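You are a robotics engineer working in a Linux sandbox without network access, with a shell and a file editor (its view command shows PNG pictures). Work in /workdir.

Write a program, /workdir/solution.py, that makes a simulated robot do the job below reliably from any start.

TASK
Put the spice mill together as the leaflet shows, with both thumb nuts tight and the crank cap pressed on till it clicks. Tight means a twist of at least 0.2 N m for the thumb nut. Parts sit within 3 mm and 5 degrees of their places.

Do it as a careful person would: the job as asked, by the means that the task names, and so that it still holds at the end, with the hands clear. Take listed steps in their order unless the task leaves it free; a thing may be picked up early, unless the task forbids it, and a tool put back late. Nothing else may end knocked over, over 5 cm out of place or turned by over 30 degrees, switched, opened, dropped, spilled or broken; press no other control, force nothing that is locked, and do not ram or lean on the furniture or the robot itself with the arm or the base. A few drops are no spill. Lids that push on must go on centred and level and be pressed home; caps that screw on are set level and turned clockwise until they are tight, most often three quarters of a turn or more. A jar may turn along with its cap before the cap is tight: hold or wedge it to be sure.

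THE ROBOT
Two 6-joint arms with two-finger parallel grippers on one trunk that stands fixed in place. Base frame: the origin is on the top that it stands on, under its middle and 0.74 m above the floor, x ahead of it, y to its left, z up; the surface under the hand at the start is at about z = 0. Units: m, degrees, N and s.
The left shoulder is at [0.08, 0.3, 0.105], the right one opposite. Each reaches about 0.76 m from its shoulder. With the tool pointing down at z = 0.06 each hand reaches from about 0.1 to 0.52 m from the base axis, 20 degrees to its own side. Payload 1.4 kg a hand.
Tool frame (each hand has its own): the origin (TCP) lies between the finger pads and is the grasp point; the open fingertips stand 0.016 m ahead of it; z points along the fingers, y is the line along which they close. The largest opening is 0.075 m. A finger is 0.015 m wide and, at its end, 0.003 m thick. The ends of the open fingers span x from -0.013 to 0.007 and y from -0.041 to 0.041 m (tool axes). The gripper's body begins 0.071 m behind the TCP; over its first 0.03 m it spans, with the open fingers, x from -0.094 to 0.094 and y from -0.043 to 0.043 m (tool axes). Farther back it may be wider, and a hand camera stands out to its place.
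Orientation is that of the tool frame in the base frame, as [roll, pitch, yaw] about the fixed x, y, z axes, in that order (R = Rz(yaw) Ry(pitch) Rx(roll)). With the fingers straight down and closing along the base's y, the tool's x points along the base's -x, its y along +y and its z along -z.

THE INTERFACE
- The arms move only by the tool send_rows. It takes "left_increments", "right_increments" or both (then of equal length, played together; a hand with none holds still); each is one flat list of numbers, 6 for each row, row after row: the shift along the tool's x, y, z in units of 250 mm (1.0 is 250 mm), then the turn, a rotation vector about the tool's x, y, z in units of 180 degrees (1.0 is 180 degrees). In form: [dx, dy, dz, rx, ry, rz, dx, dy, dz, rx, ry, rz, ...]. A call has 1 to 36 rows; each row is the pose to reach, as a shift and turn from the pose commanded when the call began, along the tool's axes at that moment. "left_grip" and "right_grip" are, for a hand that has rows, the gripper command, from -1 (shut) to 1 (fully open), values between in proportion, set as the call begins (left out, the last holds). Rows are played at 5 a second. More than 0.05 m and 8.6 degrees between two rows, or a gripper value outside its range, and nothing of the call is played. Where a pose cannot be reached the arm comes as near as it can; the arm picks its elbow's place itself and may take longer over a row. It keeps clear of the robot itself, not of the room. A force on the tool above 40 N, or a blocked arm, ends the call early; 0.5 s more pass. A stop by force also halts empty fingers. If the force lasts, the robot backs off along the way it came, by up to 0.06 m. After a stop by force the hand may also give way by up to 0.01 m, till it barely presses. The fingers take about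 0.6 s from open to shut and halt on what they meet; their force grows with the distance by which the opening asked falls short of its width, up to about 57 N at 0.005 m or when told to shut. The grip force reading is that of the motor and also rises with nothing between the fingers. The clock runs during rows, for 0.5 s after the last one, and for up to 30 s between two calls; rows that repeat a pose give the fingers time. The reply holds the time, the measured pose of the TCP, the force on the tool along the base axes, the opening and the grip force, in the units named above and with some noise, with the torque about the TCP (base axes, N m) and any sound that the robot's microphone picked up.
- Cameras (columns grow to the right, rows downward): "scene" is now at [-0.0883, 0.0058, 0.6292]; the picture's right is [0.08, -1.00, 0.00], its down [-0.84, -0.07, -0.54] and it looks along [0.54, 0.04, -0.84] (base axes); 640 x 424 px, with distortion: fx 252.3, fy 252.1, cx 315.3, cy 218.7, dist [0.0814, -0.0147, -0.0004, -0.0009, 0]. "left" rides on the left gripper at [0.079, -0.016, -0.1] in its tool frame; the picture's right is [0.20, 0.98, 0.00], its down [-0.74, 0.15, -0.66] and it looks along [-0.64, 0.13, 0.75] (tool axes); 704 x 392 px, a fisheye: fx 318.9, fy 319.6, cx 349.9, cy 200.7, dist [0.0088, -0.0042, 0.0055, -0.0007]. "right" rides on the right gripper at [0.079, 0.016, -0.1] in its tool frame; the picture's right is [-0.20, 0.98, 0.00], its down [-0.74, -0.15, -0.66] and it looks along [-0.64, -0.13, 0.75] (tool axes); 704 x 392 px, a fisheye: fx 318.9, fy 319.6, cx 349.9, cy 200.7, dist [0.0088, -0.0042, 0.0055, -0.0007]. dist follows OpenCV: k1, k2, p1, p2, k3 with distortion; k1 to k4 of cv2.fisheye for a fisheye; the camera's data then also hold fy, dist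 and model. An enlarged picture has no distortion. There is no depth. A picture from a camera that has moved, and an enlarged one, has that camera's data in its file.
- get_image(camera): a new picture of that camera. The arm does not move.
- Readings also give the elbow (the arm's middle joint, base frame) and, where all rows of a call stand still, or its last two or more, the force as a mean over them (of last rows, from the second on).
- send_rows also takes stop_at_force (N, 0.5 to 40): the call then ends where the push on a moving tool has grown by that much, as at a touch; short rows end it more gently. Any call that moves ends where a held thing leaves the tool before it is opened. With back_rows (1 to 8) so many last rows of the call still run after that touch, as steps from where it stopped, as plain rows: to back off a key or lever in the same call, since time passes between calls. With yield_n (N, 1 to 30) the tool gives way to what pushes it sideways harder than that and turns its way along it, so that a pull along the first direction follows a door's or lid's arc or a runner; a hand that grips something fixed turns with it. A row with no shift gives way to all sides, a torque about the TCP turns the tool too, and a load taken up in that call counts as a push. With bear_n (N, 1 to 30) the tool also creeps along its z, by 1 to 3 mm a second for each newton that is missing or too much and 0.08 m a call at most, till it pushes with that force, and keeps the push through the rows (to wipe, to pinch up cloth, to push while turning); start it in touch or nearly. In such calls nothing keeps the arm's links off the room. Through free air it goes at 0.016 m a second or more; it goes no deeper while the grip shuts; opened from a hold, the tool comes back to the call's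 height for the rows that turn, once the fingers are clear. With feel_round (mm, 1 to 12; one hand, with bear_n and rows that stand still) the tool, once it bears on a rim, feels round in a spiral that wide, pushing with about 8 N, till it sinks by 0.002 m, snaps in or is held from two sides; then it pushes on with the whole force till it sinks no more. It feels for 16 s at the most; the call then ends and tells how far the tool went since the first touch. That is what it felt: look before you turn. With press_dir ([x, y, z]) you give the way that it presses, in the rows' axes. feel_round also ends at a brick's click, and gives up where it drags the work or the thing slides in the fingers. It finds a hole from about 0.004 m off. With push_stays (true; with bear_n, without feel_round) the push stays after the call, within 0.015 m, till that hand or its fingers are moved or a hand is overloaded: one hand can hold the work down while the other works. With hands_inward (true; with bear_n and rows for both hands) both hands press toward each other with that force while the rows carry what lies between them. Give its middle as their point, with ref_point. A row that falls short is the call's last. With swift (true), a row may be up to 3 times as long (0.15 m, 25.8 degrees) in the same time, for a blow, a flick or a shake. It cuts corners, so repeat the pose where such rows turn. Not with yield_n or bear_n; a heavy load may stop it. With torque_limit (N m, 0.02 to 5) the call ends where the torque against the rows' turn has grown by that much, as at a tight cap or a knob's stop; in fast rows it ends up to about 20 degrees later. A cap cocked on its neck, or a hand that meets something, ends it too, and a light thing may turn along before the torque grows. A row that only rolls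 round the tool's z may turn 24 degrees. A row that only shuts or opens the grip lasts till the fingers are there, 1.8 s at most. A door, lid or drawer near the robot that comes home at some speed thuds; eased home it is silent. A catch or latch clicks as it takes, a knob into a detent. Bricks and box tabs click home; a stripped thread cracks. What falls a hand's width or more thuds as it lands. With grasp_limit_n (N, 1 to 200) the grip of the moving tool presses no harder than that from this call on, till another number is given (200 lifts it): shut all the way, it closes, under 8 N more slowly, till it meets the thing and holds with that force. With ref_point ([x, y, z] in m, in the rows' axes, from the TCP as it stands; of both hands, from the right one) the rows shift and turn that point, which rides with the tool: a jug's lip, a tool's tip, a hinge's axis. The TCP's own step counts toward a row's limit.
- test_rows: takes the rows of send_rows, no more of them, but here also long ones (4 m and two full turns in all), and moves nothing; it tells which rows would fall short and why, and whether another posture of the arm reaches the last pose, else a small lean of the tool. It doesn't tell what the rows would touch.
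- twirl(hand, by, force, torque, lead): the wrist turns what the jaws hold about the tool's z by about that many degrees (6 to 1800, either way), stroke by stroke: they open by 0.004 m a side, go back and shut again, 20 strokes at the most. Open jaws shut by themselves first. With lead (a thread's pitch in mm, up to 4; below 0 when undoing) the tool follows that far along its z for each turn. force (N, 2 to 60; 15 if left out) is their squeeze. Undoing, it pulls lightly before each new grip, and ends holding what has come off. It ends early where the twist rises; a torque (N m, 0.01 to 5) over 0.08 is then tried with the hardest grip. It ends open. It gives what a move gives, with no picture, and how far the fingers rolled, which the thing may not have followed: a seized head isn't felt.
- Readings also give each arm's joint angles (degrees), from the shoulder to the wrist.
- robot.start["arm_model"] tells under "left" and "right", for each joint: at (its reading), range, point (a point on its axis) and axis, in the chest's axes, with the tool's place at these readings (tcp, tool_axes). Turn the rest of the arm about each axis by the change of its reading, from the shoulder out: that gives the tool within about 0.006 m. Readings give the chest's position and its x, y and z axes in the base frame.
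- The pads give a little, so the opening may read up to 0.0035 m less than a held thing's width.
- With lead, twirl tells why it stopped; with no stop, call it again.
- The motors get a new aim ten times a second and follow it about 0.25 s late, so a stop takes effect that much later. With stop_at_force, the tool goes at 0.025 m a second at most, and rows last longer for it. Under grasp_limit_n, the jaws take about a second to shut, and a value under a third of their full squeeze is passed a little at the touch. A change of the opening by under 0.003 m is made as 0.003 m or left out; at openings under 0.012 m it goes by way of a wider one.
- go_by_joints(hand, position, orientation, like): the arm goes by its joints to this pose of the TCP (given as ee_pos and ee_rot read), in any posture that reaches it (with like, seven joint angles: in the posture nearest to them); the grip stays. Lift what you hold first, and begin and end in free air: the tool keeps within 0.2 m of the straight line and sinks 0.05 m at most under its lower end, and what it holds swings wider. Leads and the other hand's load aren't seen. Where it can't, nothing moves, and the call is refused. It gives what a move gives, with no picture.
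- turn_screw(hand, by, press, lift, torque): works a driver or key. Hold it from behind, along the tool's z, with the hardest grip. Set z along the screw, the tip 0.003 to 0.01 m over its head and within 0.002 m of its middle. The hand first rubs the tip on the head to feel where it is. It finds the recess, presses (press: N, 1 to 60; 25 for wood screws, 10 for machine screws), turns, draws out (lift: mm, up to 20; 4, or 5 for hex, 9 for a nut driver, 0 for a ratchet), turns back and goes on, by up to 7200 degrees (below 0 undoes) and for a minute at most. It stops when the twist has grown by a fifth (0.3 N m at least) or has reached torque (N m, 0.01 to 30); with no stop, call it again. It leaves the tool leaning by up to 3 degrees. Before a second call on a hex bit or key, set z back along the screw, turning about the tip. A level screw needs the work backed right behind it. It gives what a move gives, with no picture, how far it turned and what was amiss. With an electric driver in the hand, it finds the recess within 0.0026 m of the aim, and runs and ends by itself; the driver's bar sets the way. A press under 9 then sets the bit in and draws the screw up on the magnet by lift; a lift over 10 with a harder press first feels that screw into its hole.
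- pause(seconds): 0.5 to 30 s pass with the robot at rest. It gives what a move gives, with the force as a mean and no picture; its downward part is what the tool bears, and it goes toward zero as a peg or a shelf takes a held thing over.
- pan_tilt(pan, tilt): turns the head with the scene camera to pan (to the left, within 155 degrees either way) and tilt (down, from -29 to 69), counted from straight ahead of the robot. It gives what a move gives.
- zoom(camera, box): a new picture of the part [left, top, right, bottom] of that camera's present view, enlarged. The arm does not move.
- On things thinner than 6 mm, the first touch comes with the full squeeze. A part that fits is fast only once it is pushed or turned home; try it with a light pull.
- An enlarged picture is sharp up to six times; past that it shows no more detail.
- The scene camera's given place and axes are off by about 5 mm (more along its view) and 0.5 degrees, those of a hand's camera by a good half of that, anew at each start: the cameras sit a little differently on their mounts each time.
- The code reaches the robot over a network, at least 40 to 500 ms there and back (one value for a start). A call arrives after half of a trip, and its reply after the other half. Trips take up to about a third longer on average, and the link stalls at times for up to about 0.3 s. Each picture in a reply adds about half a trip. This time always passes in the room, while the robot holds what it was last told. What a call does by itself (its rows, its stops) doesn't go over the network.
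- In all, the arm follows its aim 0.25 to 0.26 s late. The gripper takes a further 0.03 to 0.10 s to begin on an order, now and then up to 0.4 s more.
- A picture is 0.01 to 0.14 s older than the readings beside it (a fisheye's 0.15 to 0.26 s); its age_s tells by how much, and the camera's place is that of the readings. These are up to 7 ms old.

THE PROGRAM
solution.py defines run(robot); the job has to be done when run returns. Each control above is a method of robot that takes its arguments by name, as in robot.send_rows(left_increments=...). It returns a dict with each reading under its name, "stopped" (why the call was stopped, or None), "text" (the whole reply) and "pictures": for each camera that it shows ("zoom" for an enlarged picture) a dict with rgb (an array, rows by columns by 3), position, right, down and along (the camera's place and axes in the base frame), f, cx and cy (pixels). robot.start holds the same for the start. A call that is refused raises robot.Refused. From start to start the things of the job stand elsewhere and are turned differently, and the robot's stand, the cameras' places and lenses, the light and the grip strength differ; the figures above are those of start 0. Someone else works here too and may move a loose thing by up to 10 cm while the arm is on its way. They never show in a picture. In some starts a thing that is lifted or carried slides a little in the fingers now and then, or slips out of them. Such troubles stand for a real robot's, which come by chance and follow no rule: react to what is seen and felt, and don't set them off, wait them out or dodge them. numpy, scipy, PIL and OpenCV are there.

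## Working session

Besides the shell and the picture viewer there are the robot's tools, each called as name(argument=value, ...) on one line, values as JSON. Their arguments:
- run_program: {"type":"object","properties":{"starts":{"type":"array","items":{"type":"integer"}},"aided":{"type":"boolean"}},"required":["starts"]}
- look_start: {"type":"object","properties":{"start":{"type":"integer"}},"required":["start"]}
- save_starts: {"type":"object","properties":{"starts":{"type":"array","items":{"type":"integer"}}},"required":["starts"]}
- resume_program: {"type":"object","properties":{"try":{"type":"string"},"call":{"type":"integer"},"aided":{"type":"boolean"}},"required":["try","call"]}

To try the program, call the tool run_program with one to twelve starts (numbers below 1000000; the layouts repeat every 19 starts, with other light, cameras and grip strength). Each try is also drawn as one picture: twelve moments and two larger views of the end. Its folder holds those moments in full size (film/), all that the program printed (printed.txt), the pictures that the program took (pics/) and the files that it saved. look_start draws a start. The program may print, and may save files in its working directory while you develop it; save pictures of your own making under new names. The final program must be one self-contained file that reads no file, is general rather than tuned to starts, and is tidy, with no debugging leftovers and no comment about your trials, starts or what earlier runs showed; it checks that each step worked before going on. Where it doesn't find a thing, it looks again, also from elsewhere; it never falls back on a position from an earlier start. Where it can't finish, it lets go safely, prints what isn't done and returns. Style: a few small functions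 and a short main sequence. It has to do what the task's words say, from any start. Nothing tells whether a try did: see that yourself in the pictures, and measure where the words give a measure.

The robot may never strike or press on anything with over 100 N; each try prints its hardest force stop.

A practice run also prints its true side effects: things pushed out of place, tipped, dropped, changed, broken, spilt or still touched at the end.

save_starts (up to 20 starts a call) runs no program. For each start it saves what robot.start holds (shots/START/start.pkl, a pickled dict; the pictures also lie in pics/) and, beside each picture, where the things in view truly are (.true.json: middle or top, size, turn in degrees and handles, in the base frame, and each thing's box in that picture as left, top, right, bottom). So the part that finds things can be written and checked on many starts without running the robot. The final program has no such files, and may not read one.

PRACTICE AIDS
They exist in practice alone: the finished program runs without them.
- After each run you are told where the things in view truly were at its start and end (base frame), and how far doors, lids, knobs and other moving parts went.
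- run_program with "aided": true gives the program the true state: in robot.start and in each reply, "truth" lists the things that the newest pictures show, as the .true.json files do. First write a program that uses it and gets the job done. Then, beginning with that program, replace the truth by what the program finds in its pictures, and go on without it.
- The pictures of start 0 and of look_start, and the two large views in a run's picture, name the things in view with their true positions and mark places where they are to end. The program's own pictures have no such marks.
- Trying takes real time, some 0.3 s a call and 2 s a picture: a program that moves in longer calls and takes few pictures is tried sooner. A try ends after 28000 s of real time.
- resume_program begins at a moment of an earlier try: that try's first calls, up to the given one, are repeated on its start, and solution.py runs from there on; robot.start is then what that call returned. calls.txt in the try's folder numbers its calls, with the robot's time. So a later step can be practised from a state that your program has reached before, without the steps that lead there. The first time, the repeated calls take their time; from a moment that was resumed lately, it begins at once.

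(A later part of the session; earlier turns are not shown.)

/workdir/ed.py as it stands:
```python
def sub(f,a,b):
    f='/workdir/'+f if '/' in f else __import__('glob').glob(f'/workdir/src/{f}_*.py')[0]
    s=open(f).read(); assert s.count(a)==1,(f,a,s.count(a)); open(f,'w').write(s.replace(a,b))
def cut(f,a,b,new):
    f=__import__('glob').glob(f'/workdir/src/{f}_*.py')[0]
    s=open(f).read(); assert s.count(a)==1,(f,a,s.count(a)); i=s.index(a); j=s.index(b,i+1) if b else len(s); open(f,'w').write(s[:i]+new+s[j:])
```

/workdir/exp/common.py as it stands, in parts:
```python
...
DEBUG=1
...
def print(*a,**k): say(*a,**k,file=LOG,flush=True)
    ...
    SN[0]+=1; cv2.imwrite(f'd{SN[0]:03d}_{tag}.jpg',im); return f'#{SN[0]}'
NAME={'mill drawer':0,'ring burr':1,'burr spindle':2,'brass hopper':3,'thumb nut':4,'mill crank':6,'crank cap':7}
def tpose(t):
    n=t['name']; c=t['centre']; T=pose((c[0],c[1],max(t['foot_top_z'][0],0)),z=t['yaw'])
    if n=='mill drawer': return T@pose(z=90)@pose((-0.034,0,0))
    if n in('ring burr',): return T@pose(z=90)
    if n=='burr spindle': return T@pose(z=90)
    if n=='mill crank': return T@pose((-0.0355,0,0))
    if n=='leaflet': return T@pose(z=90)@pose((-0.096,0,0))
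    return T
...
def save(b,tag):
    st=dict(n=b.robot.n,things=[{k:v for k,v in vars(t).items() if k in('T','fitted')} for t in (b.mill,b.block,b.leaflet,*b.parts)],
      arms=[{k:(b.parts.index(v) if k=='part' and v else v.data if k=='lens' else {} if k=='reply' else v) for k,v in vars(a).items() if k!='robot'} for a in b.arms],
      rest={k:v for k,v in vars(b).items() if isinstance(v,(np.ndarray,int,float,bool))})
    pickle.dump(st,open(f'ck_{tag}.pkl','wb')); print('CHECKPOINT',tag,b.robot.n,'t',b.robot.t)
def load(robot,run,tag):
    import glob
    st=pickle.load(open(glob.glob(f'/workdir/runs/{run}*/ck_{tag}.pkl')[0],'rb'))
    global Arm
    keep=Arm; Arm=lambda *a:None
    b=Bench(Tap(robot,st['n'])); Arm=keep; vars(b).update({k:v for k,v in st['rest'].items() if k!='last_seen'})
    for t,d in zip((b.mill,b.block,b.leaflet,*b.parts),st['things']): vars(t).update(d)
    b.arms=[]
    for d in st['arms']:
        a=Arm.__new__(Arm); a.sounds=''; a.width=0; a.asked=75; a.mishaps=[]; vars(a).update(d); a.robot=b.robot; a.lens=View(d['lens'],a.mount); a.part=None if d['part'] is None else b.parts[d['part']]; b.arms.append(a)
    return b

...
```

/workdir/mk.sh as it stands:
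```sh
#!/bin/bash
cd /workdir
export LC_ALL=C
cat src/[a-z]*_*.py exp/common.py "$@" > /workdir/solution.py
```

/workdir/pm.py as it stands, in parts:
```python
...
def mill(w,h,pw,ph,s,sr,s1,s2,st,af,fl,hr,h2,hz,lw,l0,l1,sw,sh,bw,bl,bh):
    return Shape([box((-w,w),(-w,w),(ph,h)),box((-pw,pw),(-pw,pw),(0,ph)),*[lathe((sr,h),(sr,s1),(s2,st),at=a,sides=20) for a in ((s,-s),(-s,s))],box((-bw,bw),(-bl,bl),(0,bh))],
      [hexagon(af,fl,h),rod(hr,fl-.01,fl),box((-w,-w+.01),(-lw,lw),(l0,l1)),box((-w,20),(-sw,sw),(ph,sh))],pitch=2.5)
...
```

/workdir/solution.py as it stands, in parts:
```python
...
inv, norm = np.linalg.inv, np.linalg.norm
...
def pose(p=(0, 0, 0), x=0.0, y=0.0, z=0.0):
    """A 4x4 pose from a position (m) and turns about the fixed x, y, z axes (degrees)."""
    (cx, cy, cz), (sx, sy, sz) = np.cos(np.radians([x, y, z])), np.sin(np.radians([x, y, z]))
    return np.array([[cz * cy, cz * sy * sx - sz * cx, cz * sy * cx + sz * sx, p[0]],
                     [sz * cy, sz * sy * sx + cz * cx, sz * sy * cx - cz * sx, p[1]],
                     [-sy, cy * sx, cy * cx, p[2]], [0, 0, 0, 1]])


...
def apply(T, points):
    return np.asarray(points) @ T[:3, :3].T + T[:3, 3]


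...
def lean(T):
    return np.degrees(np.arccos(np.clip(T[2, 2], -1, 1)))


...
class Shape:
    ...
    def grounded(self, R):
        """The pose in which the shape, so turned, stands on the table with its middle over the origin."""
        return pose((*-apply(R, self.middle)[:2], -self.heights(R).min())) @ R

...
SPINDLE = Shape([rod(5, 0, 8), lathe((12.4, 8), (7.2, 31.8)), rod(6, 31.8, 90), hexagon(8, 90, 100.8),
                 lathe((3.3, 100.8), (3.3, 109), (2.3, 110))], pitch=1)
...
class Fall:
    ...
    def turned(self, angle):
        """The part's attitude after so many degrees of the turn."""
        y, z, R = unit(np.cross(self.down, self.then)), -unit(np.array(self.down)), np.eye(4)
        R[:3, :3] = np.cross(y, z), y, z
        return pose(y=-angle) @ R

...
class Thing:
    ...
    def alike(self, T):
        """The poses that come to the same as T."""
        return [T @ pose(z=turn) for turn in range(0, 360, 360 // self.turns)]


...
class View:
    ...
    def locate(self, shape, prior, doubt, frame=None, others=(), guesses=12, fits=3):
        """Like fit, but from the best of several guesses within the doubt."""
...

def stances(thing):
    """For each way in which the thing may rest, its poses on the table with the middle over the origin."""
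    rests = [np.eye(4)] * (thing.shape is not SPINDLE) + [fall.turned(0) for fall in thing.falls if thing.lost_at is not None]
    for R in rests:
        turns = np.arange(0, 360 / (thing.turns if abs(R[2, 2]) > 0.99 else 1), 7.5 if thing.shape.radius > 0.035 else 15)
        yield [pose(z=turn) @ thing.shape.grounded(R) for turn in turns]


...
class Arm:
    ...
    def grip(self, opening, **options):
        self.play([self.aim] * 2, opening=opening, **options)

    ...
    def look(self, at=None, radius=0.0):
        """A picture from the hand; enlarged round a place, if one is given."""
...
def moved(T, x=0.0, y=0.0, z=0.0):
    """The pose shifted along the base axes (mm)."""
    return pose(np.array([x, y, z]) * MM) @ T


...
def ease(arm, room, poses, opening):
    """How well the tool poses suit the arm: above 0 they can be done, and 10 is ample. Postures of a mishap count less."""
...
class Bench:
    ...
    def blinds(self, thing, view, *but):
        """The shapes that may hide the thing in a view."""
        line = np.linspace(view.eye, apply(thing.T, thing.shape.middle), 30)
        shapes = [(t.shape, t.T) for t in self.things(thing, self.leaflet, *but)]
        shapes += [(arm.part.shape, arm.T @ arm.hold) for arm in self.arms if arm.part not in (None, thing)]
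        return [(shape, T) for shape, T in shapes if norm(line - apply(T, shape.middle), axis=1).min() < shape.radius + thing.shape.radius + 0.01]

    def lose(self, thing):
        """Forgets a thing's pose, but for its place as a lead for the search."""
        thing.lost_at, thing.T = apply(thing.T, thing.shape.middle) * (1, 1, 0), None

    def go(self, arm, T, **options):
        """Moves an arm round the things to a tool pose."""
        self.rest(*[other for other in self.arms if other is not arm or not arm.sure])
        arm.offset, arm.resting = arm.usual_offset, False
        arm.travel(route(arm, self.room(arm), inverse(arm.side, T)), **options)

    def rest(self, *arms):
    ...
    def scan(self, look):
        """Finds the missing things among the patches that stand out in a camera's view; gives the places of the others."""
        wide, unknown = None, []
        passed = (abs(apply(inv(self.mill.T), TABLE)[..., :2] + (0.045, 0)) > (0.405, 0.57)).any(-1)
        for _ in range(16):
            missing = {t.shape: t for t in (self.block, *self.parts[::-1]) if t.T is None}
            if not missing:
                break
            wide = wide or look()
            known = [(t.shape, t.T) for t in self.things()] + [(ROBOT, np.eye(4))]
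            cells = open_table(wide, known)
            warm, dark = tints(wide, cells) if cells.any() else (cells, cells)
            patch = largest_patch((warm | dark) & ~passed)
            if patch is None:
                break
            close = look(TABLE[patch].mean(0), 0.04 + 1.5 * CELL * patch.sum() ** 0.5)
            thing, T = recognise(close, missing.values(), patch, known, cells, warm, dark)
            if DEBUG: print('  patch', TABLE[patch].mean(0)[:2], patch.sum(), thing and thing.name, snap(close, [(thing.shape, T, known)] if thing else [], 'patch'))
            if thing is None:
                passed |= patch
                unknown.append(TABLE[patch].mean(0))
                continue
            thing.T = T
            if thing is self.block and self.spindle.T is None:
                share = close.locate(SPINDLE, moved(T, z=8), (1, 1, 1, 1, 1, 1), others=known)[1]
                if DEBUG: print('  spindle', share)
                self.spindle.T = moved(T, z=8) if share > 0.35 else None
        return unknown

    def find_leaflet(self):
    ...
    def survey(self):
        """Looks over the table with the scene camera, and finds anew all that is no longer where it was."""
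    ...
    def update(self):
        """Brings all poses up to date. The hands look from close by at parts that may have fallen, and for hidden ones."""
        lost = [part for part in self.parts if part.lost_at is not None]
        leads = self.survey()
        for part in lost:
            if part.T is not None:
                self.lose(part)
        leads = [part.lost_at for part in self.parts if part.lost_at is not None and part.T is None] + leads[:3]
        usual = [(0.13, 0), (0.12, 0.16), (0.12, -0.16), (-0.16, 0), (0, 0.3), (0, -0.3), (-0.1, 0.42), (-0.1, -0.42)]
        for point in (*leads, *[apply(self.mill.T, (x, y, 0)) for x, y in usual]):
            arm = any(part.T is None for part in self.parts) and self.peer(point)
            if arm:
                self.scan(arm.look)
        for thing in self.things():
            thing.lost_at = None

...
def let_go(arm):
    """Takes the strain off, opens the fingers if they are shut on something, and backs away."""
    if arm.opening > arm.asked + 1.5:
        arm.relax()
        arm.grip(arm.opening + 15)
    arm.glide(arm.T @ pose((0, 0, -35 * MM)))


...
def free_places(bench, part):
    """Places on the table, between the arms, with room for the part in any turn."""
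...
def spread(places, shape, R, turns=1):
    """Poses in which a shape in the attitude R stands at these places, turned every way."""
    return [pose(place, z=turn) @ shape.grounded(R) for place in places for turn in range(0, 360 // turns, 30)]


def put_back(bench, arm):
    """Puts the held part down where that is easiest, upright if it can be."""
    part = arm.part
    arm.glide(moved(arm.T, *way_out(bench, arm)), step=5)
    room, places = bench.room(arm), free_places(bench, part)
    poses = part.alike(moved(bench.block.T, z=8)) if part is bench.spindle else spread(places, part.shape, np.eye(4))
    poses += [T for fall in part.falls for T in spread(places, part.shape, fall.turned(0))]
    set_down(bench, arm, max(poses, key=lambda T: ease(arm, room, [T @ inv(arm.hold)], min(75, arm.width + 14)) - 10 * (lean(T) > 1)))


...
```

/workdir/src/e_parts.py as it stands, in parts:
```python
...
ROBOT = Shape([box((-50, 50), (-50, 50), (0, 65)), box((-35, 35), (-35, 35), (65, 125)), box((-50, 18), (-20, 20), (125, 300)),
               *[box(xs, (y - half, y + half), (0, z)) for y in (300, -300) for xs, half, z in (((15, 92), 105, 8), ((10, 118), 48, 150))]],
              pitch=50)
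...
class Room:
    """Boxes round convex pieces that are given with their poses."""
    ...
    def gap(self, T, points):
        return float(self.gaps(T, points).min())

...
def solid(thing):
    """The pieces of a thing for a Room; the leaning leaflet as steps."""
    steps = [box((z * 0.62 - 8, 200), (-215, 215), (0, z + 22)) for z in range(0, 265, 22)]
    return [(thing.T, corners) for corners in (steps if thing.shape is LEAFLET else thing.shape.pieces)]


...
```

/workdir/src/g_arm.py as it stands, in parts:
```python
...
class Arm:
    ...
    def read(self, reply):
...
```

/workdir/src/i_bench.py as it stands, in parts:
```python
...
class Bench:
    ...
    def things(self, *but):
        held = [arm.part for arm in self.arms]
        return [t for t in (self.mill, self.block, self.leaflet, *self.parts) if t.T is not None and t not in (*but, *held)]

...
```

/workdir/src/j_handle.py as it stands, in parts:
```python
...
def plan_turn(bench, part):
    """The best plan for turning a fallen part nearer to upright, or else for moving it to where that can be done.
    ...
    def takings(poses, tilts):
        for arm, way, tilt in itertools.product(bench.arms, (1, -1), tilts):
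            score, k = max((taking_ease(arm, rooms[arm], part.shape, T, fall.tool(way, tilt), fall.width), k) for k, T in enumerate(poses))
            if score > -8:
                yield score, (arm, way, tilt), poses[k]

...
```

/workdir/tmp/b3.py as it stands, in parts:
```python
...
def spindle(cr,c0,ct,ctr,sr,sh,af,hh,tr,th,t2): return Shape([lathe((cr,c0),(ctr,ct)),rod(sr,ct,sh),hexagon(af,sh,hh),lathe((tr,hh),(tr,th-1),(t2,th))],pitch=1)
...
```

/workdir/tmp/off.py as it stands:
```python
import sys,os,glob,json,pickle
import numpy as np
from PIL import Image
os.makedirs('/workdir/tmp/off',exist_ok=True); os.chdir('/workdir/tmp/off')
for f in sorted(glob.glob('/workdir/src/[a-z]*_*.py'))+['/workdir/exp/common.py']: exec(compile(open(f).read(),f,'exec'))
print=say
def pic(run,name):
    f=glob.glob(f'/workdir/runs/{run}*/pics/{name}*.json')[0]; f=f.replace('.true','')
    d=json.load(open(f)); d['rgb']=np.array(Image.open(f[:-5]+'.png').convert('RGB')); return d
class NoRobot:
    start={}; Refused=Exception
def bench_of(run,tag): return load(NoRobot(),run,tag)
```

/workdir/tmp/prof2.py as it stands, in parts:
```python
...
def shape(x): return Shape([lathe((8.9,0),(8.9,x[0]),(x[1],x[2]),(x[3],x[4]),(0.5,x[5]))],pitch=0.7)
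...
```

```bash
cd /workdir && cat > tmp/e2.py <<'EOF'
import sys; sys.path.insert(0,'/workdir')
from ed import *
sub('i','''        lost = [part for part in self.parts if part.lost_at is not None]
        leads = self.survey()
        for part in lost:
            if part.T is not None:
                self.lose(part)
        leads = [part.lost_at for part in self.parts if part.lost_at is not None and part.T is None] + leads[:3]
''','''        unknown, lost = self.survey(), [part for part in self.parts if part.lost_at is not None]
        for part in lost:
            if part.T is not None:
                self.lose(part)
        leads = [part.lost_at for part in lost] + unknown[:3]
''')
sub('i','''            if thing is self.block and self.spindle.T is None:
                share = close.locate(SPINDLE, moved(T, z=8), (1, 1, 1, 1, 1, 1), others=known)[1]
                if DEBUG: print('  spindle', share)
                self.spindle.T = moved(T, z=8) if share > 0.35 else None
        return unknown
''','''            if thing is self.block:
                self.look_in_block(look)
        return unknown

    def look_in_block(self, look):
        """Looks for the spindle, if that is missing, where it stands at first."""
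        if self.spindle.T is None and self.block.T is not None:
            self.spindle.T = T = moved(self.block.T, z=8)
            view = look(apply(T, SPINDLE.middle), 0.07)
            share = view.locate(SPINDLE, T, (1.5, 1.5, 1, 1, 1, 1), others=self.blinds(self.spindle, view))[1]
            if DEBUG: print('  spindle', share)
            self.spindle.T = T if share > 0.35 else None
''')
sub('i','''        for _ in range(16):
            missing''','''        self.look_in_block(look)
        for _ in range(16):
            missing''')
sub('j','if arm.opening > arm.asked + 1.5:','if arm.asked < max(1, arm.opening - 1.5):')
sub('j','''    poses = part.alike(moved(bench.block.T, z=8)) if part is bench.spindle else spread(places, part.shape, np.eye(4))
    poses += [T for fall in part.falls for T in spread(places, part.shape, fall.turned(0))]
''','''    poses = [T for R in rests(part, True) for T in spread(places, part.shape, R)]
    if part is bench.spindle and bench.block.T is not None:
        poses += part.alike(moved(bench.block.T, z=8))
''')
sub('fa','''def stances(thing):
    """For each way in which the thing may rest, its poses on the table with the middle over the origin."""
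    rests = [np.eye(4)] * (thing.shape is not SPINDLE) + [fall.turned(0) for fall in thing.falls if thing.lost_at is not None]
    for R in rests:
''','''def rests(thing, fallen):
    """The attitudes in which a thing stays on the table."""
    return [np.eye(4)] * (thing.shape is not SPINDLE) + [fall.turned(0) for fall in thing.falls if fallen]


def stances(thing):
    """For each way in which the thing may rest, its poses on the table with the middle over the origin."""
    for R in rests(thing, thing.lost_at is not None):
''')
EOF
python3 tmp/e2.py; grep -h "^  spindle" runs/050*/log.txt runs/049*/log.txt | awk '{printf "%.2f ",$2}'; cat > exp/drop.py <<'EOF'

DROPS={}
RNG=None
real_fetch=fetch
real_update=Bench.update
def true_of(b,part):
    r=b.robot.get_image(camera='scene'); key={'drawer':'mill drawer','ring burr':'ring burr','spindle':'burr spindle','hopper':'brass hopper','crank':'mill crank'}.get(part.name,part.name)
    return [(np.array(t['centre'])*1000,t['yaw'],t.get('tilt'),t['foot_top_z']) for t in r.get('truth',[]) if t['name']==key and not (key=='thumb nut' and t['centre'][2]>.06)]
def update(b):
    lost=[p for p in b.parts if p.lost_at is not None]
    if lost:
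        b.rest(*b.arms)
        for p in lost: print('TRUE',p.name,*true_of(b,p))
    real_update(b)
    for p in lost: print('FOUND',p.name,None if p.T is None else (apply(p.T,p.shape.middle)*1000,-p.T[2,:3]), 'call',b.robot.n)
Bench.update=update
def fetch(bench,part,aside=False):
    global RNG
    RNG=RNG or np.random.default_rng(int(abs(bench.mill.T[:2,3]).sum()*1e7))
    arm,T=real_fetch(bench,part,aside)
    if aside or DROPS.get(part,0)>=NDROP.get(part.name,0): return arm,T
    DROPS[part]=DROPS.get(part,0)+1
    room,places=bench.room(arm),free_places(bench,part); opts=[]
    for _ in range(400):
        a=RNG.uniform(0,360); R=pose(z=RNG.uniform(0,360))@pose(z=a)@pose(y=RNG.uniform(25,75))@pose(z=-a)
        P=moved(pose(places[RNG.integers(len(places))])@part.shape.grounded(R),z=RNG.uniform(25,90))@inv(arm.hold)
        if ease(arm,room,[P],75)>5: opts.append(P); break
    if not opts: return arm,T
    bench.go(arm,opts[0]); arm.grip(75)
    print('DROP',part.name,'call',bench.robot.n,'lean',round(lean(arm.T@arm.hold)),apply(arm.T@arm.hold,part.shape.middle)*1000)
    save(bench,f'drop{bench.parts.index(part)}_{DROPS[part]}')
    part.T,arm.part=arm.T@arm.hold,None; bench.lose(part); bench.update()
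    return fetch(bench,part)
NDROP={'drawer':1,'ring burr':1,'spindle':1,'hopper':1,'thumb nut':1,'crank':1,'crank cap':1}
EOF
sed -i "s/if k in('T','fitted')/if k in('T','fitted','lost_at')/" exp/common.py; ./mk.sh exp/drop.py; python3 -m py_compile solution.py
```

```text
0.73 0.84 0.81 0.83 0.83 0.86 0.80 0.84 0.83 0.85 0.86 0.86 0.73 0.85 0.76 0.73 0.83 0.84 0.85 
```

```bash
cd /workdir && python3 -c "
from ed import *
sub('i','self.spindle.T = T if share > 0.35 else None','self.spindle.T = T if share > 0.5 else None')" && cat > tmp/p2.py <<'EOF'
exec(open('/workdir/tmp/off.py').read())
import time
rng=np.random.default_rng(int(sys.argv[1]))
for k in map(int,sys.argv[2:]):
  for rep in range(3):
    run='050_start'+str(rng.choice([4,8,9,10,11,12,13,14,15,16,18]))
    b=bench_of(run,'wake' if k==0 else str(min(k-1,4))); part=b.parts[k]
    for fall in part.falls:
        others=Room([piece for t in b.things(part) for piece in solid(t)]+[(np.eye(4),c) for c in ROBOT.pieces])
        while True:
            T=pose((rng.uniform(.13,.5),rng.uniform(-.4,.4),0),z=rng.uniform(0,360))@part.shape.grounded(fall.turned(0))
            if others.gap(T,part.shape.cloud)>3: break
        part.T=T; t=time.time(); p=plan_turn(b,part)
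        print('    ',run,f'{time.time()-t:.0f}s','' if p.arm else f'NONE {part.name} {fall.down} {T[:2,3]}')
EOF
(timeout 560 python3 tmp/p2.py 1 0 2 3 > tmp/p2a.txt 2>&1 & timeout 560 python3 tmp/p2.py 2 4 1 6 7 > tmp/p2b.txt 2>&1; wait); cat tmp/p2a.txt tmp/p2b.txt | paste - - | cut -c1-170
```

```text
turn drawer (1, 0, 0) 8.0 right tilts 20 20 lean 90 90 [ 0.46 -0.28] [ 0.19 -0.2 ]	     050_start12 2s 
turn drawer (0.07, 0, 1) 0.8 left tilts 37 49 lean 176 90 [0.22 0.23] [0.17 0.11]	     050_start12 1s 
turn drawer (0.045, 1, 0) 8.0 left tilts 20 20 lean 90 90 [0.35 0.4 ] [0.21 0.19]	     050_start12 1s 
turn drawer (0.045, -1, 0) -8.1 left tilts 20 20 lean 90 90 [0.15 0.39] [0.23 0.13]	     050_start12 0s 
turn drawer (1, 0, 0) 10.0 right tilts 54 36 lean 90 0 [0.17 0.12] [ 0.38 -0.3 ]	     050_start12 1s 
turn drawer (0.07, 0, 1) 4.1 left tilts 0 0 lean 176 176 [0.39 0.34] [0.22 0.15]	     050_start12 1s 
turn drawer (0.045, 1, 0) 2.9 left tilts 20 20 lean 90 90 [0.19 0.25] [0.21 0.19]	     050_start12 1s 
turn drawer (0.045, -1, 0) 8.0 left tilts 0 0 lean 90 90 [0.36 0.22] [0.23 0.15]	     050_start12 2s 
turn drawer (1, 0, 0) 8.0 right tilts 20 20 lean 90 90 [ 0.41 -0.26] [ 0.19 -0.2 ]	     050_start12 2s 
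turn drawer (0.07, 0, 1) 7.2 right tilts 20 20 lean 176 176 [ 0.21 -0.25] [0.22 0.15]	     050_start12 1s 
turn drawer (0.045, 1, 0) 5.1 left tilts 20 20 lean 90 90 [0.43 0.41] [0.21 0.19]	     050_start12 1s 
turn drawer (0.045, -1, 0) 1.3 left tilts 33 54 lean 90 90 [0.29 0.35] [0.29 0.22]	     050_start12 1s 
turn spindle (1, 0, 0.078) 7.9 right tilts 28 66 lean 94 0 [ 0.37 -0.33] [ 0.32 -0.07]	     050_start16 0s 
turn spindle (1, 0, 0.078) 7.2 left tilts 28 66 lean 94 0 [0.21 0.16] [ 0.32 -0.02]	     050_start11 0s 
turn spindle (1, 0, 0.078) 5.9 right tilts 20 20 lean 94 94 [ 0.41 -0.3 ] [0.11 0.12]	     050_start18 2s 
turn hopper (0.33, 0.94, 0.03) 8.6 right tilts 25 51 lean 92 16 [ 0.28 -0.12] [ 0.43 -0.31]	     050_start12 1s 
turn hopper (-0.33, 0.94, 0.03) 7.4 left tilts 20 20 lean 92 92 [ 0.16 -0.08] [0.25 0.33]	     050_start12 7s 
turn hopper (0.33, 0.94, 0.03) 9.4 left tilts 49 36 lean 92 7 [0.38 0.22] [0.19 0.12]	     050_start8 2s 
turn hopper (-0.33, 0.94, 0.03) 7.4 right tilts 0 0 lean 92 92 [ 0.19 -0.21] [ 0.3 -0.3]	     050_start8 4s 
turn hopper (0.33, 0.94, 0.03) 0.4 right tilts 25 51 lean 92 16 [0.28 0.1 ] [ 0.46 -0.4 ]	     050_start16 0s 
turn hopper (-0.33, 0.94, 0.03) 8.6 left tilts 25 51 lean 92 16 [0.34 0.41] [0.19 0.13]	     050_start16 1s 
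turn thumb nut (1, 0, 0) 6.6 left tilts 30 44 lean 90 16 [0.23 0.25] [0.13 0.  ]	     050_start16 1s 
turn thumb nut (0, 0, 1) 5.7 left tilts 42 40 lean 180 98 [0.35 0.18] [0.19 0.04]	     050_start16 4s 
turn thumb nut (0.73, 0, -0.68) -1.3 left tilts 20 20 lean 47 47 [ 0.15 -0.17] [0.14 0.  ]	     050_start16 9s 
turn thumb nut (1, 0, 0) 4.8 right tilts 36 38 lean 90 16 [ 0.35 -0.28] [ 0.13 -0.  ]	     050_start9 1s 
turn thumb nut (0, 0, 1) 5.7 left tilts 42 40 lean 180 98 [ 0.38 -0.06] [ 0.33 -0.  ]	     050_start9 5s 
turn thumb nut (0.73, 0, -0.68) 10.0 left tilts 29 18 lean 47 0 [ 0.21 -0.12] [0.13 0.  ]	     050_start9 9s 
turn thumb nut (1, 0, 0) 7.3 right tilts 36 38 lean 90 16 [ 0.16 -0.23] [ 0.13 -0.  ]	     050_start14 1s 
turn thumb nut (0, 0, 1) 5.7 left tilts 42 40 lean 180 98 [0.38 0.28] [0.14 0.  ]	     050_start14 3s 
turn thumb nut (0.73, 0, -0.68) 3.8 right tilts 1 36 lean 47 12 [ 0.44 -0.05] [ 0.13 -0.  ]	     050_start14 1s 
turn ring burr (0, 1, 0) 8.6 left tilts 30 44 lean 90 16 [0.37 0.26] [0.16 0.06]	     050_start16 1s 
turn ring burr (0, 0, 1) 8.6 right tilts 36 46 lean 180 98 [ 0.21 -0.32] [0.21 0.08]	     050_start16 2s 
turn ring burr (0, 1, 0) 4.6 left tilts 30 44 lean 90 16 [0.29 0.33] [0.13 0.  ]	     050_start12 1s 
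turn ring burr (0, 0, 1) 9.3 left tilts 36 46 lean 180 98 [0.27 0.38] [0.14 0.13]	     050_start12 2s 
     050_start14 0s NONE ring burr (0, 1, 0) [ 0.2  -0.25]	turn ring burr (0, 0, 1) 3.8 right tilts 36 46 lean 180 98 [ 0.17 -0.38] [0.21 0.08]
     050_start14 1s 	turn crank (0, 1, 0) 7.4 left tilts 30 44 lean 90 16 [0.35 0.37] [ 0.15 -0.03]
     050_start11 2s 	turn crank (0, -1, 0) 7.4 right tilts 30 44 lean 90 16 [ 0.46 -0.19] [ 0.47 -0.24]
     050_start11 2s 	turn crank (0, 1, 0) 7.4 right tilts 30 44 lean 90 16 [ 0.31 -0.39] [0.09 0.09]
     050_start8 1s 	turn crank (0, -1, 0) 3.6 right tilts 24 50 lean 90 16 [ 0.2  -0.39] [0.16 0.1 ]
     050_start8 1s 	turn crank (0, 1, 0) 2.5 left tilts 30 44 lean 90 16 [0.15 0.35] [0.18 0.  ]
     050_start12 1s 	turn crank (0, -1, 0) 5.4 right tilts 0 0 lean 90 90 [ 0.28 -0.34] [0.11 0.05]
     050_start12 9s 	turn crank cap (1, 0, 0) 4.5 right tilts 20 20 lean 90 90 [ 0.19 -0.24] [ 0.19 -0.11]
     050_start8 6s 	turn crank cap (0, 0, 1) 5.8 left tilts 42 40 lean 180 98 [0.24 0.09] [0.14 0.  ]
     050_start8 5s 	turn crank cap (1, 0, 0) 4.5 right tilts 0 0 lean 90 90 [ 0.48 -0.36] [ 0.13 -0.01]
     050_start14 15s 	turn crank cap (0, 0, 1) 5.8 left tilts 42 40 lean 180 98 [0.34 0.22] [0.14 0.  ]
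     050_start14 4s 	turn crank cap (1, 0, 0) 4.8 right tilts 36 38 lean 90 16 [ 0.2  -0.03] [ 0.46 -0.12]
     050_start18 1s 	turn crank cap (0, 0, 1) 5.8 left tilts 42 40 lean 180 98 [0.15 0.38] [0.14 0.  ]
     050_start18 2s 	
```

```bash
cd /workdir && python3 -c "
from ed import *
sub('j','takings(starts, (-20, 0, 20))','takings(starts, range(-40, 41, 20))')" && ./mk.sh exp/drop.py
```

```text
(no output)
```

run_program(starts=[20,21,22,24], aided=true)

```text
start 20: the program ran to its end; ended at 1380 s after 721 calls; force stops 0; side effects: none; picture: runs/051_start20/film.png
truly, at the start (base frame, m): mill drawer middle [0.176, -0.065, 0.02], turned -177.0 degrees; ring burr middle [0.395, 0.071, 0.013], turned -12.0 degrees; burr spindle middle [0.254, 0.168, 0.063], turned -123.0 degrees; brass hopper middle [0.548, -0.31, 0.032], turned 50.0 degrees; mill crank middle [0.327, -0.386, 0.016], turned -93.0 degrees; thumb nut middle [0.464, 0.012, 0.009], turned 167.0 degrees; thumb nut middle [0.36, -0.204, 0.009], turned 98.0 degrees; crank cap middle [0.119, 0.124, 0.009], turned -164.0 degrees; spindle block middle [0.254, 0.168, 0.008], turned -123.0 degrees; leaflet middle [0.623, 0.175, 0.133], turned -90.0 degrees; wooden key middle [0.315, 0.711, 0.006], turned -87.0 degrees
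truly, at the end (base frame, m): mill drawer middle [0.29, -0.071, 0.029], turned -90.0 degrees; ring burr middle [0.404, 0.086, 0.022], turned 180.0 degrees; burr spindle middle [0.254, 0.168, 0.063], turned -123.0 degrees; brass hopper middle [0.548, -0.31, 0.032], turned 50.0 degrees; mill crank middle [0.284, -0.44, 0.016], turned -108.0 degrees; thumb nut middle [0.464, 0.012, 0.009], turned 167.0 degrees; thumb nut middle [0.36, -0.204, 0.009], turned 98.0 degrees; crank cap middle [0.119, 0.124, 0.009], turned -164.0 degrees; spindle block middle [0.254, 0.168, 0.008], turned -123.0 degrees
124 the drawer is not to be found
200 the drawer is not to be found
366 the ring burr is not where it was
426 the ring burr is not in the fingers
488 the ring burr is not where it was
545 the ring burr is not where it was
603 the ring burr is not where it was
660 the ring burr is not where it was
716 the ring burr is not where it was
['ring burr', 'spindle', 'hopper', 'thumb nut', 'thumb nut', 'crank', 'crank cap']

start 21: the program ran to its end; ended at 1227 s after 551 calls; force stops 0; side effects: none; picture: runs/051_start21/film.png
truly, at the start (base frame, m): mill drawer middle [0.189, -0.232, 0.02], turned -86.0 degrees; ring burr middle [0.473, 0.069, 0.013], turned -155.0 degrees; burr spindle middle [0.303, 0.144, 0.063], turned -112.0 degrees; brass hopper middle [0.334, -0.474, 0.032], turned -178.0 degrees; mill crank middle [0.255, -0.337, 0.016], turned 143.0 degrees; thumb nut middle [0.403, 0.06, 0.009], turned 9.0 degrees; thumb nut middle [0.199, -0.432, 0.009], turned 16.0 degrees; crank cap middle [0.104, 0.04, 0.009], turned -80.0 degrees; spindle block middle [0.303, 0.144, 0.008], turned -112.0 degrees; leaflet middle [0.629,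 0.08, 0.133], turned -90.0 degrees; wooden key middle [0.315, 0.661, 0.006], turned -87.0 degrees; wooden key middle [0.315, 0.713, 0.006], turned -93.0 degrees
truly, at the end (base frame, m): mill drawer middle [0.29, -0.119, 0.029], turned -90.0 degrees; ring burr middle [0.426, 0.171, 0.022], turned -88.0 degrees; burr spindle middle [0.303, 0.144, 0.063], turned -112.0 degrees; brass hopper middle [0.334, -0.474, 0.032], turned -178.0 degrees; mill crank middle [0.255, -0.337, 0.016], turned 143.0 degrees; thumb nut middle [0.403, 0.06, 0.009], turned 9.0 degrees; thumb nut middle [0.199, -0.432, 0.009], turned 16.0 degrees; crank cap middle [0.104, 0.04, 0.009], turned -80.0 degrees; spindle block middle [0.303, 0.144, 0.008], turned -112.0 degrees
237 the ring burr is not to be found
291 the ring burr is not to be found
339 the ring burr is not to be found
385 the ring burr is not to be found
432 the ring burr is not to be found
497 the ring burr is not to be found
546 the ring burr is not to be found
['ring burr', 'spindle', 'hopper', 'thumb nut', 'thumb nut', 'crank', 'crank cap']

start 22: the program ran to its end; ended at 2682 s after 1384 calls; force stops 0; side effects: none; picture: runs/051_start22/film.png
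truly, at the start (base frame, m): mill drawer middle [0.306, 0.155, 0.02], turned -95.0 degrees; ring burr middle [0.147, 0.193, 0.013], turned -107.0 degrees; burr spindle middle [0.334, 0.295, 0.063], turned -103.0 degrees; brass hopper middle [0.427, -0.169, 0.032], turned 39.0 degrees; mill crank middle [0.198, -0.121, 0.016], turned -44.0 degrees; thumb nut middle [0.211, 0.078, 0.009], turned 63.0 degrees; thumb nut middle [0.42, -0.364, 0.009], turned -179.0 degrees; crank cap middle [0.255, 0.261, 0.009], turned 131.0 degrees; spindle block middle [0.334, 0.295, 0.008], turned -103.0 degrees; leaflet middle [0.578, 0.182, 0.133], turned -97.0 degrees
truly, at the end (base frame, m): mill drawer middle [0.29, -0.021, 0.029], turned -90.0 degrees; ring burr middle [0.325, -0.02, 0.073], turned -90.0 degrees; burr spindle middle [0.186, 0.056, 0.009], turned -26.0 degrees; brass hopper middle [0.427, -0.169, 0.032], turned 39.0 degrees; mill crank middle [0.198, -0.121, 0.016], turned -44.0 degrees; thumb nut middle [0.217, 0.082, 0.009], turned 51.0 degrees; thumb nut middle [0.42, -0.364, 0.009], turned -179.0 degrees; crank cap middle [0.255, 0.261, 0.009], turned 131.0 degrees; spindle block middle [0.332, 0.296, 0.008], turned -102.0 degrees; leaflet middle [0.578, 0.182, 0.133], turned -97.0 degrees
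362 no hand can take the ring burr
578 no hand can take the ring burr
887 the spindle is not to be found
971 the spindle is not to be found
1055 the spindle is not to be found
1135 the spindle is not to be found
1221 the spindle is not to be found
1300 the spindle is not where it was
1379 the spindle is not to be found
['spindle', 'hopper', 'thumb nut', 'thumb nut', 'crank', 'crank cap']

start 24: the program ran to its end; ended at 1742 s after 841 calls; force stops 0; side effects: none; picture: runs/051_start24/film.png
truly, at the start (base frame, m): mill drawer middle [0.265, 0.249, 0.02], turned 51.0 degrees; ring burr middle [0.394, 0.219, 0.013], turned 26.0 degrees; burr spindle middle [0.404, 0.353, 0.063], turned -81.0 degrees; brass hopper middle [0.508, -0.064, 0.032], turned 172.0 degrees; mill crank middle [0.32, -0.206, 0.016], turned 107.0 degrees; thumb nut middle [0.422, -0.216, 0.009], turned 41.0 degrees; thumb nut middle [0.145, 0.078, 0.009], turned -143.0 degrees; crank cap middle [0.252, 0.363, 0.009], turned -148.0 degrees; spindle block middle [0.404, 0.353, 0.008], turned -81.0 degrees; leaflet middle [0.617, 0.261, 0.133], turned -91.0 degrees
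truly, at the end (base frame, m): mill drawer middle [0.29, 0.029, 0.029], turned -90.0 degrees; ring burr middle [0.325, 0.03, 0.073], turned 30.0 degrees; burr spindle middle [0.324, 0.03, 0.107], turned -109.0 degrees; brass hopper middle [0.189, -0.196, 0.032], turned -166.0 degrees; mill crank middle [0.32, -0.206, 0.016], turned 107.0 degrees; thumb nut middle [0.422, -0.216, 0.009], turned 41.0 degrees; thumb nut middle [0.138, -0.091, 0.009], turned -145.0 degrees; crank cap middle [0.252, 0.363, 0.009], turned -148.0 degrees; spindle block middle [0.403, 0.353, 0.008], turned -81.0 degrees; leaflet middle [0.617, 0.261, 0.133], turned -91.0 degrees
329 the spindle is not to be found
398 the spindle is not to be found
460 the spindle is not to be found
solution.py:597: RuntimeWarning: invalid value encountered in scalar divide
  if DEBUG > 1 or DEBUG and thing.lost_at is not None: print(f'     {thing.name} {-T[2, :3]} share {share:.2f} shown {shown / covered.sum():.2f} filled {filled / max(shown, 1):.2f} of patch {explained:.2f}')
590 the hopper is not to be found
631 the hopper is not to be found
672 the hopper is not to be found
713 the hopper is not to be found
753 the hopper is not to be found
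794 the hopper is not to be found
836 the hopper is not to be found
['hopper', 'thumb nut', 'thumb nut', 'crank', 'crank cap']
```

```bash
cd /workdir; for s in 20 21; do echo == $s; grep -E "^(DROP|TRUE|FOUND|turn|Mishap|plan|relay|CHECK)|^     [a-z]|patch|NOTE|STOP" runs/051_start$s/log.txt | sed -n '/CHECKPOINT wake/,$p' | sed 's/array//g; s/  */ /g' | cut -c1-150 | head -64; done
```

```text
== 20
CHECKPOINT wake 51 t 94.3
plan drawer 9.1 left28 0 -90
DROP drawer call 66 lean 69 [399.59 211.15 154.46]
CHECKPOINT drop0_1 66 t 138.4
 NOTE 67 send_rows heard: thud {'heard': 'thud'}
TRUE drawer (([472., 158., 20.]), 64.0, 0, [0.0, 0.039])
 drawer [ 0. 0.01 -1. ] share 0.81 shown 0.70 filled 0.86 of patch 1.00
 drawer [ 1. -0. -0.01] share 0.39 shown 0.70 filled 0.36 of patch 0.30
 drawer [0.02 0. 1. ] share 0.81 shown 0.72 filled 0.85 of patch 1.00
 drawer [ 0.04 1. -0. ] share 0.42 shown 0.64 filled 0.78 of patch 0.75
 drawer [ 0.04 -1. 0.01] share 0.42 shown 0.69 filled 0.89 of patch 0.96
 patch [0.47 0.18] 1555 drawer #29
 drawer [-0. -0.03 -1. ] share 0.51 shown 0.64 filled 0.75 of patch 1.00
 drawer [ 1. 0. -0.] share 0.26 shown 0.14 filled 0.00 of patch 0.00
 drawer [ 0.08 -0. 1. ] share 0.63 shown 0.00 filled 0.00 of patch 0.00
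 patch [0.46 0.16] 2708 None #30
 drawer [0.06 0. 1. ] share 0.94 shown 1.00 filled 0.00 of patch 0.65
 patch [ 0.57 -0.53] 1570 None #31
 patch [0.28 0.03] 284 None #32
 patch [0.35 0.03] 114 None #33
 patch [0.33 0.05] 113 None #34
 patch [ 0.68 -0.5 ] 77 None #35
 patch [0.38 0.11] 70 None #36
 patch [ 0.12 -0.24] 19 None #37
 patch [ 0.42 -0.05] 162 None #38
 patch [0.35 0.02] 24 None #39
 drawer [-0. -0. -1.] share 0.00 shown 0.03 filled 0.00 of patch 0.11
 drawer [ 1. -0.02 -0.01] share 0.43 shown 0.05 filled 0.00 of patch 0.22
 drawer [ 0.07 -0. 1. ] share 0.00 shown 0.11 filled 0.00 of patch 0.36
 drawer [0.02 1. 0.04] share 0.54 shown 0.13 filled 0.00 of patch 0.56
 drawer [ 0.04 -1. -0.01] share 0.31 shown 0.16 filled 0.00 of patch 0.65
 patch [ 0.05 -0.56] 2256 None #40
 drawer [ 0.01 -0.01 -1. ] share 0.45 shown 0.58 filled 0.92 of patch 0.99
 drawer [1. 0. 0.] share 0.21 shown 0.10 filled 0.79 of patch 0.51
 drawer [0.07 0.01 1. ] share 0.43 shown 0.60 filled 0.90 of patch 0.98
 drawer [ 0.04 1. -0. ] share 0.38 shown 0.47 filled 0.99 of patch 0.95
 drawer [ 0.06 -1. -0.01] share 0.28 shown 0.64 filled 0.00 of patch 0.00
 patch [0.47 0.15] 1483 None #41
 patch [ 0.52 -0.27] 176 None #42
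 patch [ 0.41 -0.05] 90 None #43
 patch [0.3 0.02] 28 None #44
 patch [0.35 0.02] 20 None #45
 patch [0.47 0.04] 19 None #46
 patch [0.62 0.01] 530 None #47
 patch [ 0.44 -0.59] 403 None #48
 patch [0.29 0.02] 37 None #49
 patch [ 0.17 -0.46] 1248 None #50
 patch [ 0.2 -0.46] 995 None #51
 patch [0.46 0.22] 804 None #52
 patch [ 0.66 -0.24] 772 None #53
 patch [ 0.58 -0.52] 651 None #54
 patch [ 0.13 -0.26] 356 None #55
 patch [ 0.63 -0.33] 172 None #56
 patch [ 0.52 -0.27] 151 None #57
 patch [ 0.69 -0.5 ] 148 None #58
 drawer [ 0.01 -0. -1. ] share 0.22 shown 0.67 filled 0.10 of patch 0.99
 patch [ 0.29 -0.46] 605 None #59
 patch [ 0.51 -0.3 ] 46 None #60
 patch [ 0.1 -0.38] 42 None #61
 drawer [-0. 0. -1.] share 0.15 shown 0.64 filled 0.10 of patch 0.96
 patch [ 0.29 -0.47] 470 None #62
 patch [ 0.1 -0.38] 74 None #63
FOUND drawer None call 124
Mishap: the drawer is not to be found.
== 21
CHECKPOINT wake 47 t 90.1
plan drawer -7.7 right65 0 0
relay 8.2 right drawer 3.4 8 [0.26 0.03] 180
plan drawer 9.0 left65 0 180
 NOTE 77 send_rows heard: thud {'heard': 'thud'}
DROP drawer call 77 lean 37 [339.26 270.23 129.4 ]
CHECKPOINT drop0_1 77 t 199.5
TRUE drawer (([388., 264., 20.]), -156.0, 0, [0.0, 0.039])
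 drawer [ 0.01 -0.01 -1. ] share 0.86 shown 1.00 filled 0.88 of patch 0.98
 drawer [1. 0.03 0. ] share 0.40 shown 0.98 filled 0.56 of patch 0.41
 drawer [ 0.04 -0.01 1. ] share 0.81 shown 1.00 filled 0.87 of patch 0.98
 drawer [0.03 1. 0.01] share 0.73 shown 1.00 filled 0.86 of patch 0.98
 drawer [ 0.04 -1. -0.03] share 0.64 shown 1.00 filled 0.84 of patch 0.97
 patch [0.41 0.26] 2221 drawer #31
 drawer [ 0.01 0. -1. ] share 0.76 shown 0.37 filled 0.85 of patch 0.91
 drawer [0.07 0.02 1. ] share 0.45 shown 0.00 filled 0.00 of patch 0.00
 drawer [ 0.05 1. -0.01] share 0.30 shown 0.00 filled 0.00 of patch 0.00
 drawer [ 0.06 -1. 0. ] share 0.20 shown 0.00 filled 0.00 of patch 0.00
 patch [0.4 0.25] 2266 drawer #32
FOUND drawer (([392.57, 251.23, 15.67]), ([ 0.01, 0. , -1. ])) call 85
plan drawer 8.9 left65 0 180
CHECKPOINT 0 144 t 344.8
plan ring burr 4.9 left44 24 0
DROP ring burr call 159 lean 32 [247.93 37.31 102.01]
CHECKPOINT drop1_1 159 t 385.6
TRUE ring burr (([275., -20., 13.]), -87.0, 180, [0.0, 0.026])
 ring burr [ 0. -0. -1.] share 0.55 shown 0.73 filled 0.87 of patch 0.95
 ring burr [-0. 1. -0.] share 0.58 shown 0.27 filled 1.00 of patch 0.27
 ring burr [0. 0.01 1. ] share 0.83 shown 0.78 filled 0.88 of patch 1.00
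 patch [ 0.28 -0.03] 444 ring burr #50
 ring burr [-0.01 0.01 -1. ] share 0.67 shown 0.29 filled 1.00 of patch 0.70
 ring burr [0. 1. 0.01] share 0.28 shown 0.15 filled 0.93 of patch 0.64
 ring burr [ 0.02 -0.01 1. ] share 0.85 shown 0.28 filled 1.00 of patch 0.69
 patch [ 0.28 -0.02] 728 ring burr #51
FOUND ring burr (([269.4 , -28.72, 11.98]), ([ 0.02, -0.01, 1. ])) call 167
turn ring burr (0, 0, 1) 8.9 left tilts 35 46 lean 179 98 [ 0.27 -0.03] [0.43 0.16]
TRUE ring burr (([426., 171., 22.]), -88.0, 90, [0.0, 0.044])
 patch [ 0.09 -0.58] 74 None #56
 patch [0.45 0.15] 72 None #57
 patch [ 0.01 -0.53] 27 None #58
 ring burr [-0. 0. -1.] share 0.26 shown 1.00 filled 0.23 of patch 0.85
 ring burr [-0.01 1. -0. ] share 0.94 shown 1.00 filled 0.24 of patch 1.00
 ring burr [0. 0.02 1. ] share 0.35 shown 1.00 filled 0.23 of patch 0.91
 patch [0.45 0.16] 281 None #59
 ring burr [-0. 0.02 -1. ] share 0.23 shown 1.00 filled 0.22 of patch 0.81
 ring burr [-0.01 1. -0. ] share 0.90 shown 1.00 filled 0.26 of patch 1.00
 ring burr [0. 0.01 1. ] share 0.36 shown 1.00 filled 0.25 of patch 0.92
 patch [0.45 0.16] 278 None #60
 ring burr [ 0.01 -0. -1. ] share 0.24 shown 1.00 filled 0.29 of patch 1.00
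 ring burr [-0. 1. 0.01] share 0.91 shown 1.00 filled 0.26 of patch 1.00
 ring burr [-0.01 -0.01 1. ] share 0.30 shown 1.00 filled 0.29 of patch 1.00
 patch [0.42 0.16] 319 None #61
 ring burr [-0. 0. -1.] share 0.22 shown 0.07 filled 0.85 of patch 0.20
 ring burr [0. 1. 0.01] share 0.29 shown 0.00 filled 0.00 of patch 0.00
 ring burr [-0.01 0. 1. ] share 0.19 shown 0.09 filled 0.88 of patch 0.25
 patch [ 0.41 -0.13] 217 None #62
 patch [0.07 0.18] 108 None #63
 patch [0.44 0.18] 35 None #64
 patch [0.04 0.19] 26 None #65
 patch [0.42 0.28] 22 None #66
 patch [0.4 0.03] 18 None #67
 ring burr [-0. -0.01 -1. ] share 0.20 shown 0.71 filled 0.35 of patch 0.53
 ring burr [-0.01 1. 0. ] share 0.37 shown 0.84 filled 0.47 of patch 1.00
 ring burr [0.01 0. 1. ] share 0.19 shown 0.85 filled 0.68 of patch 0.95
```

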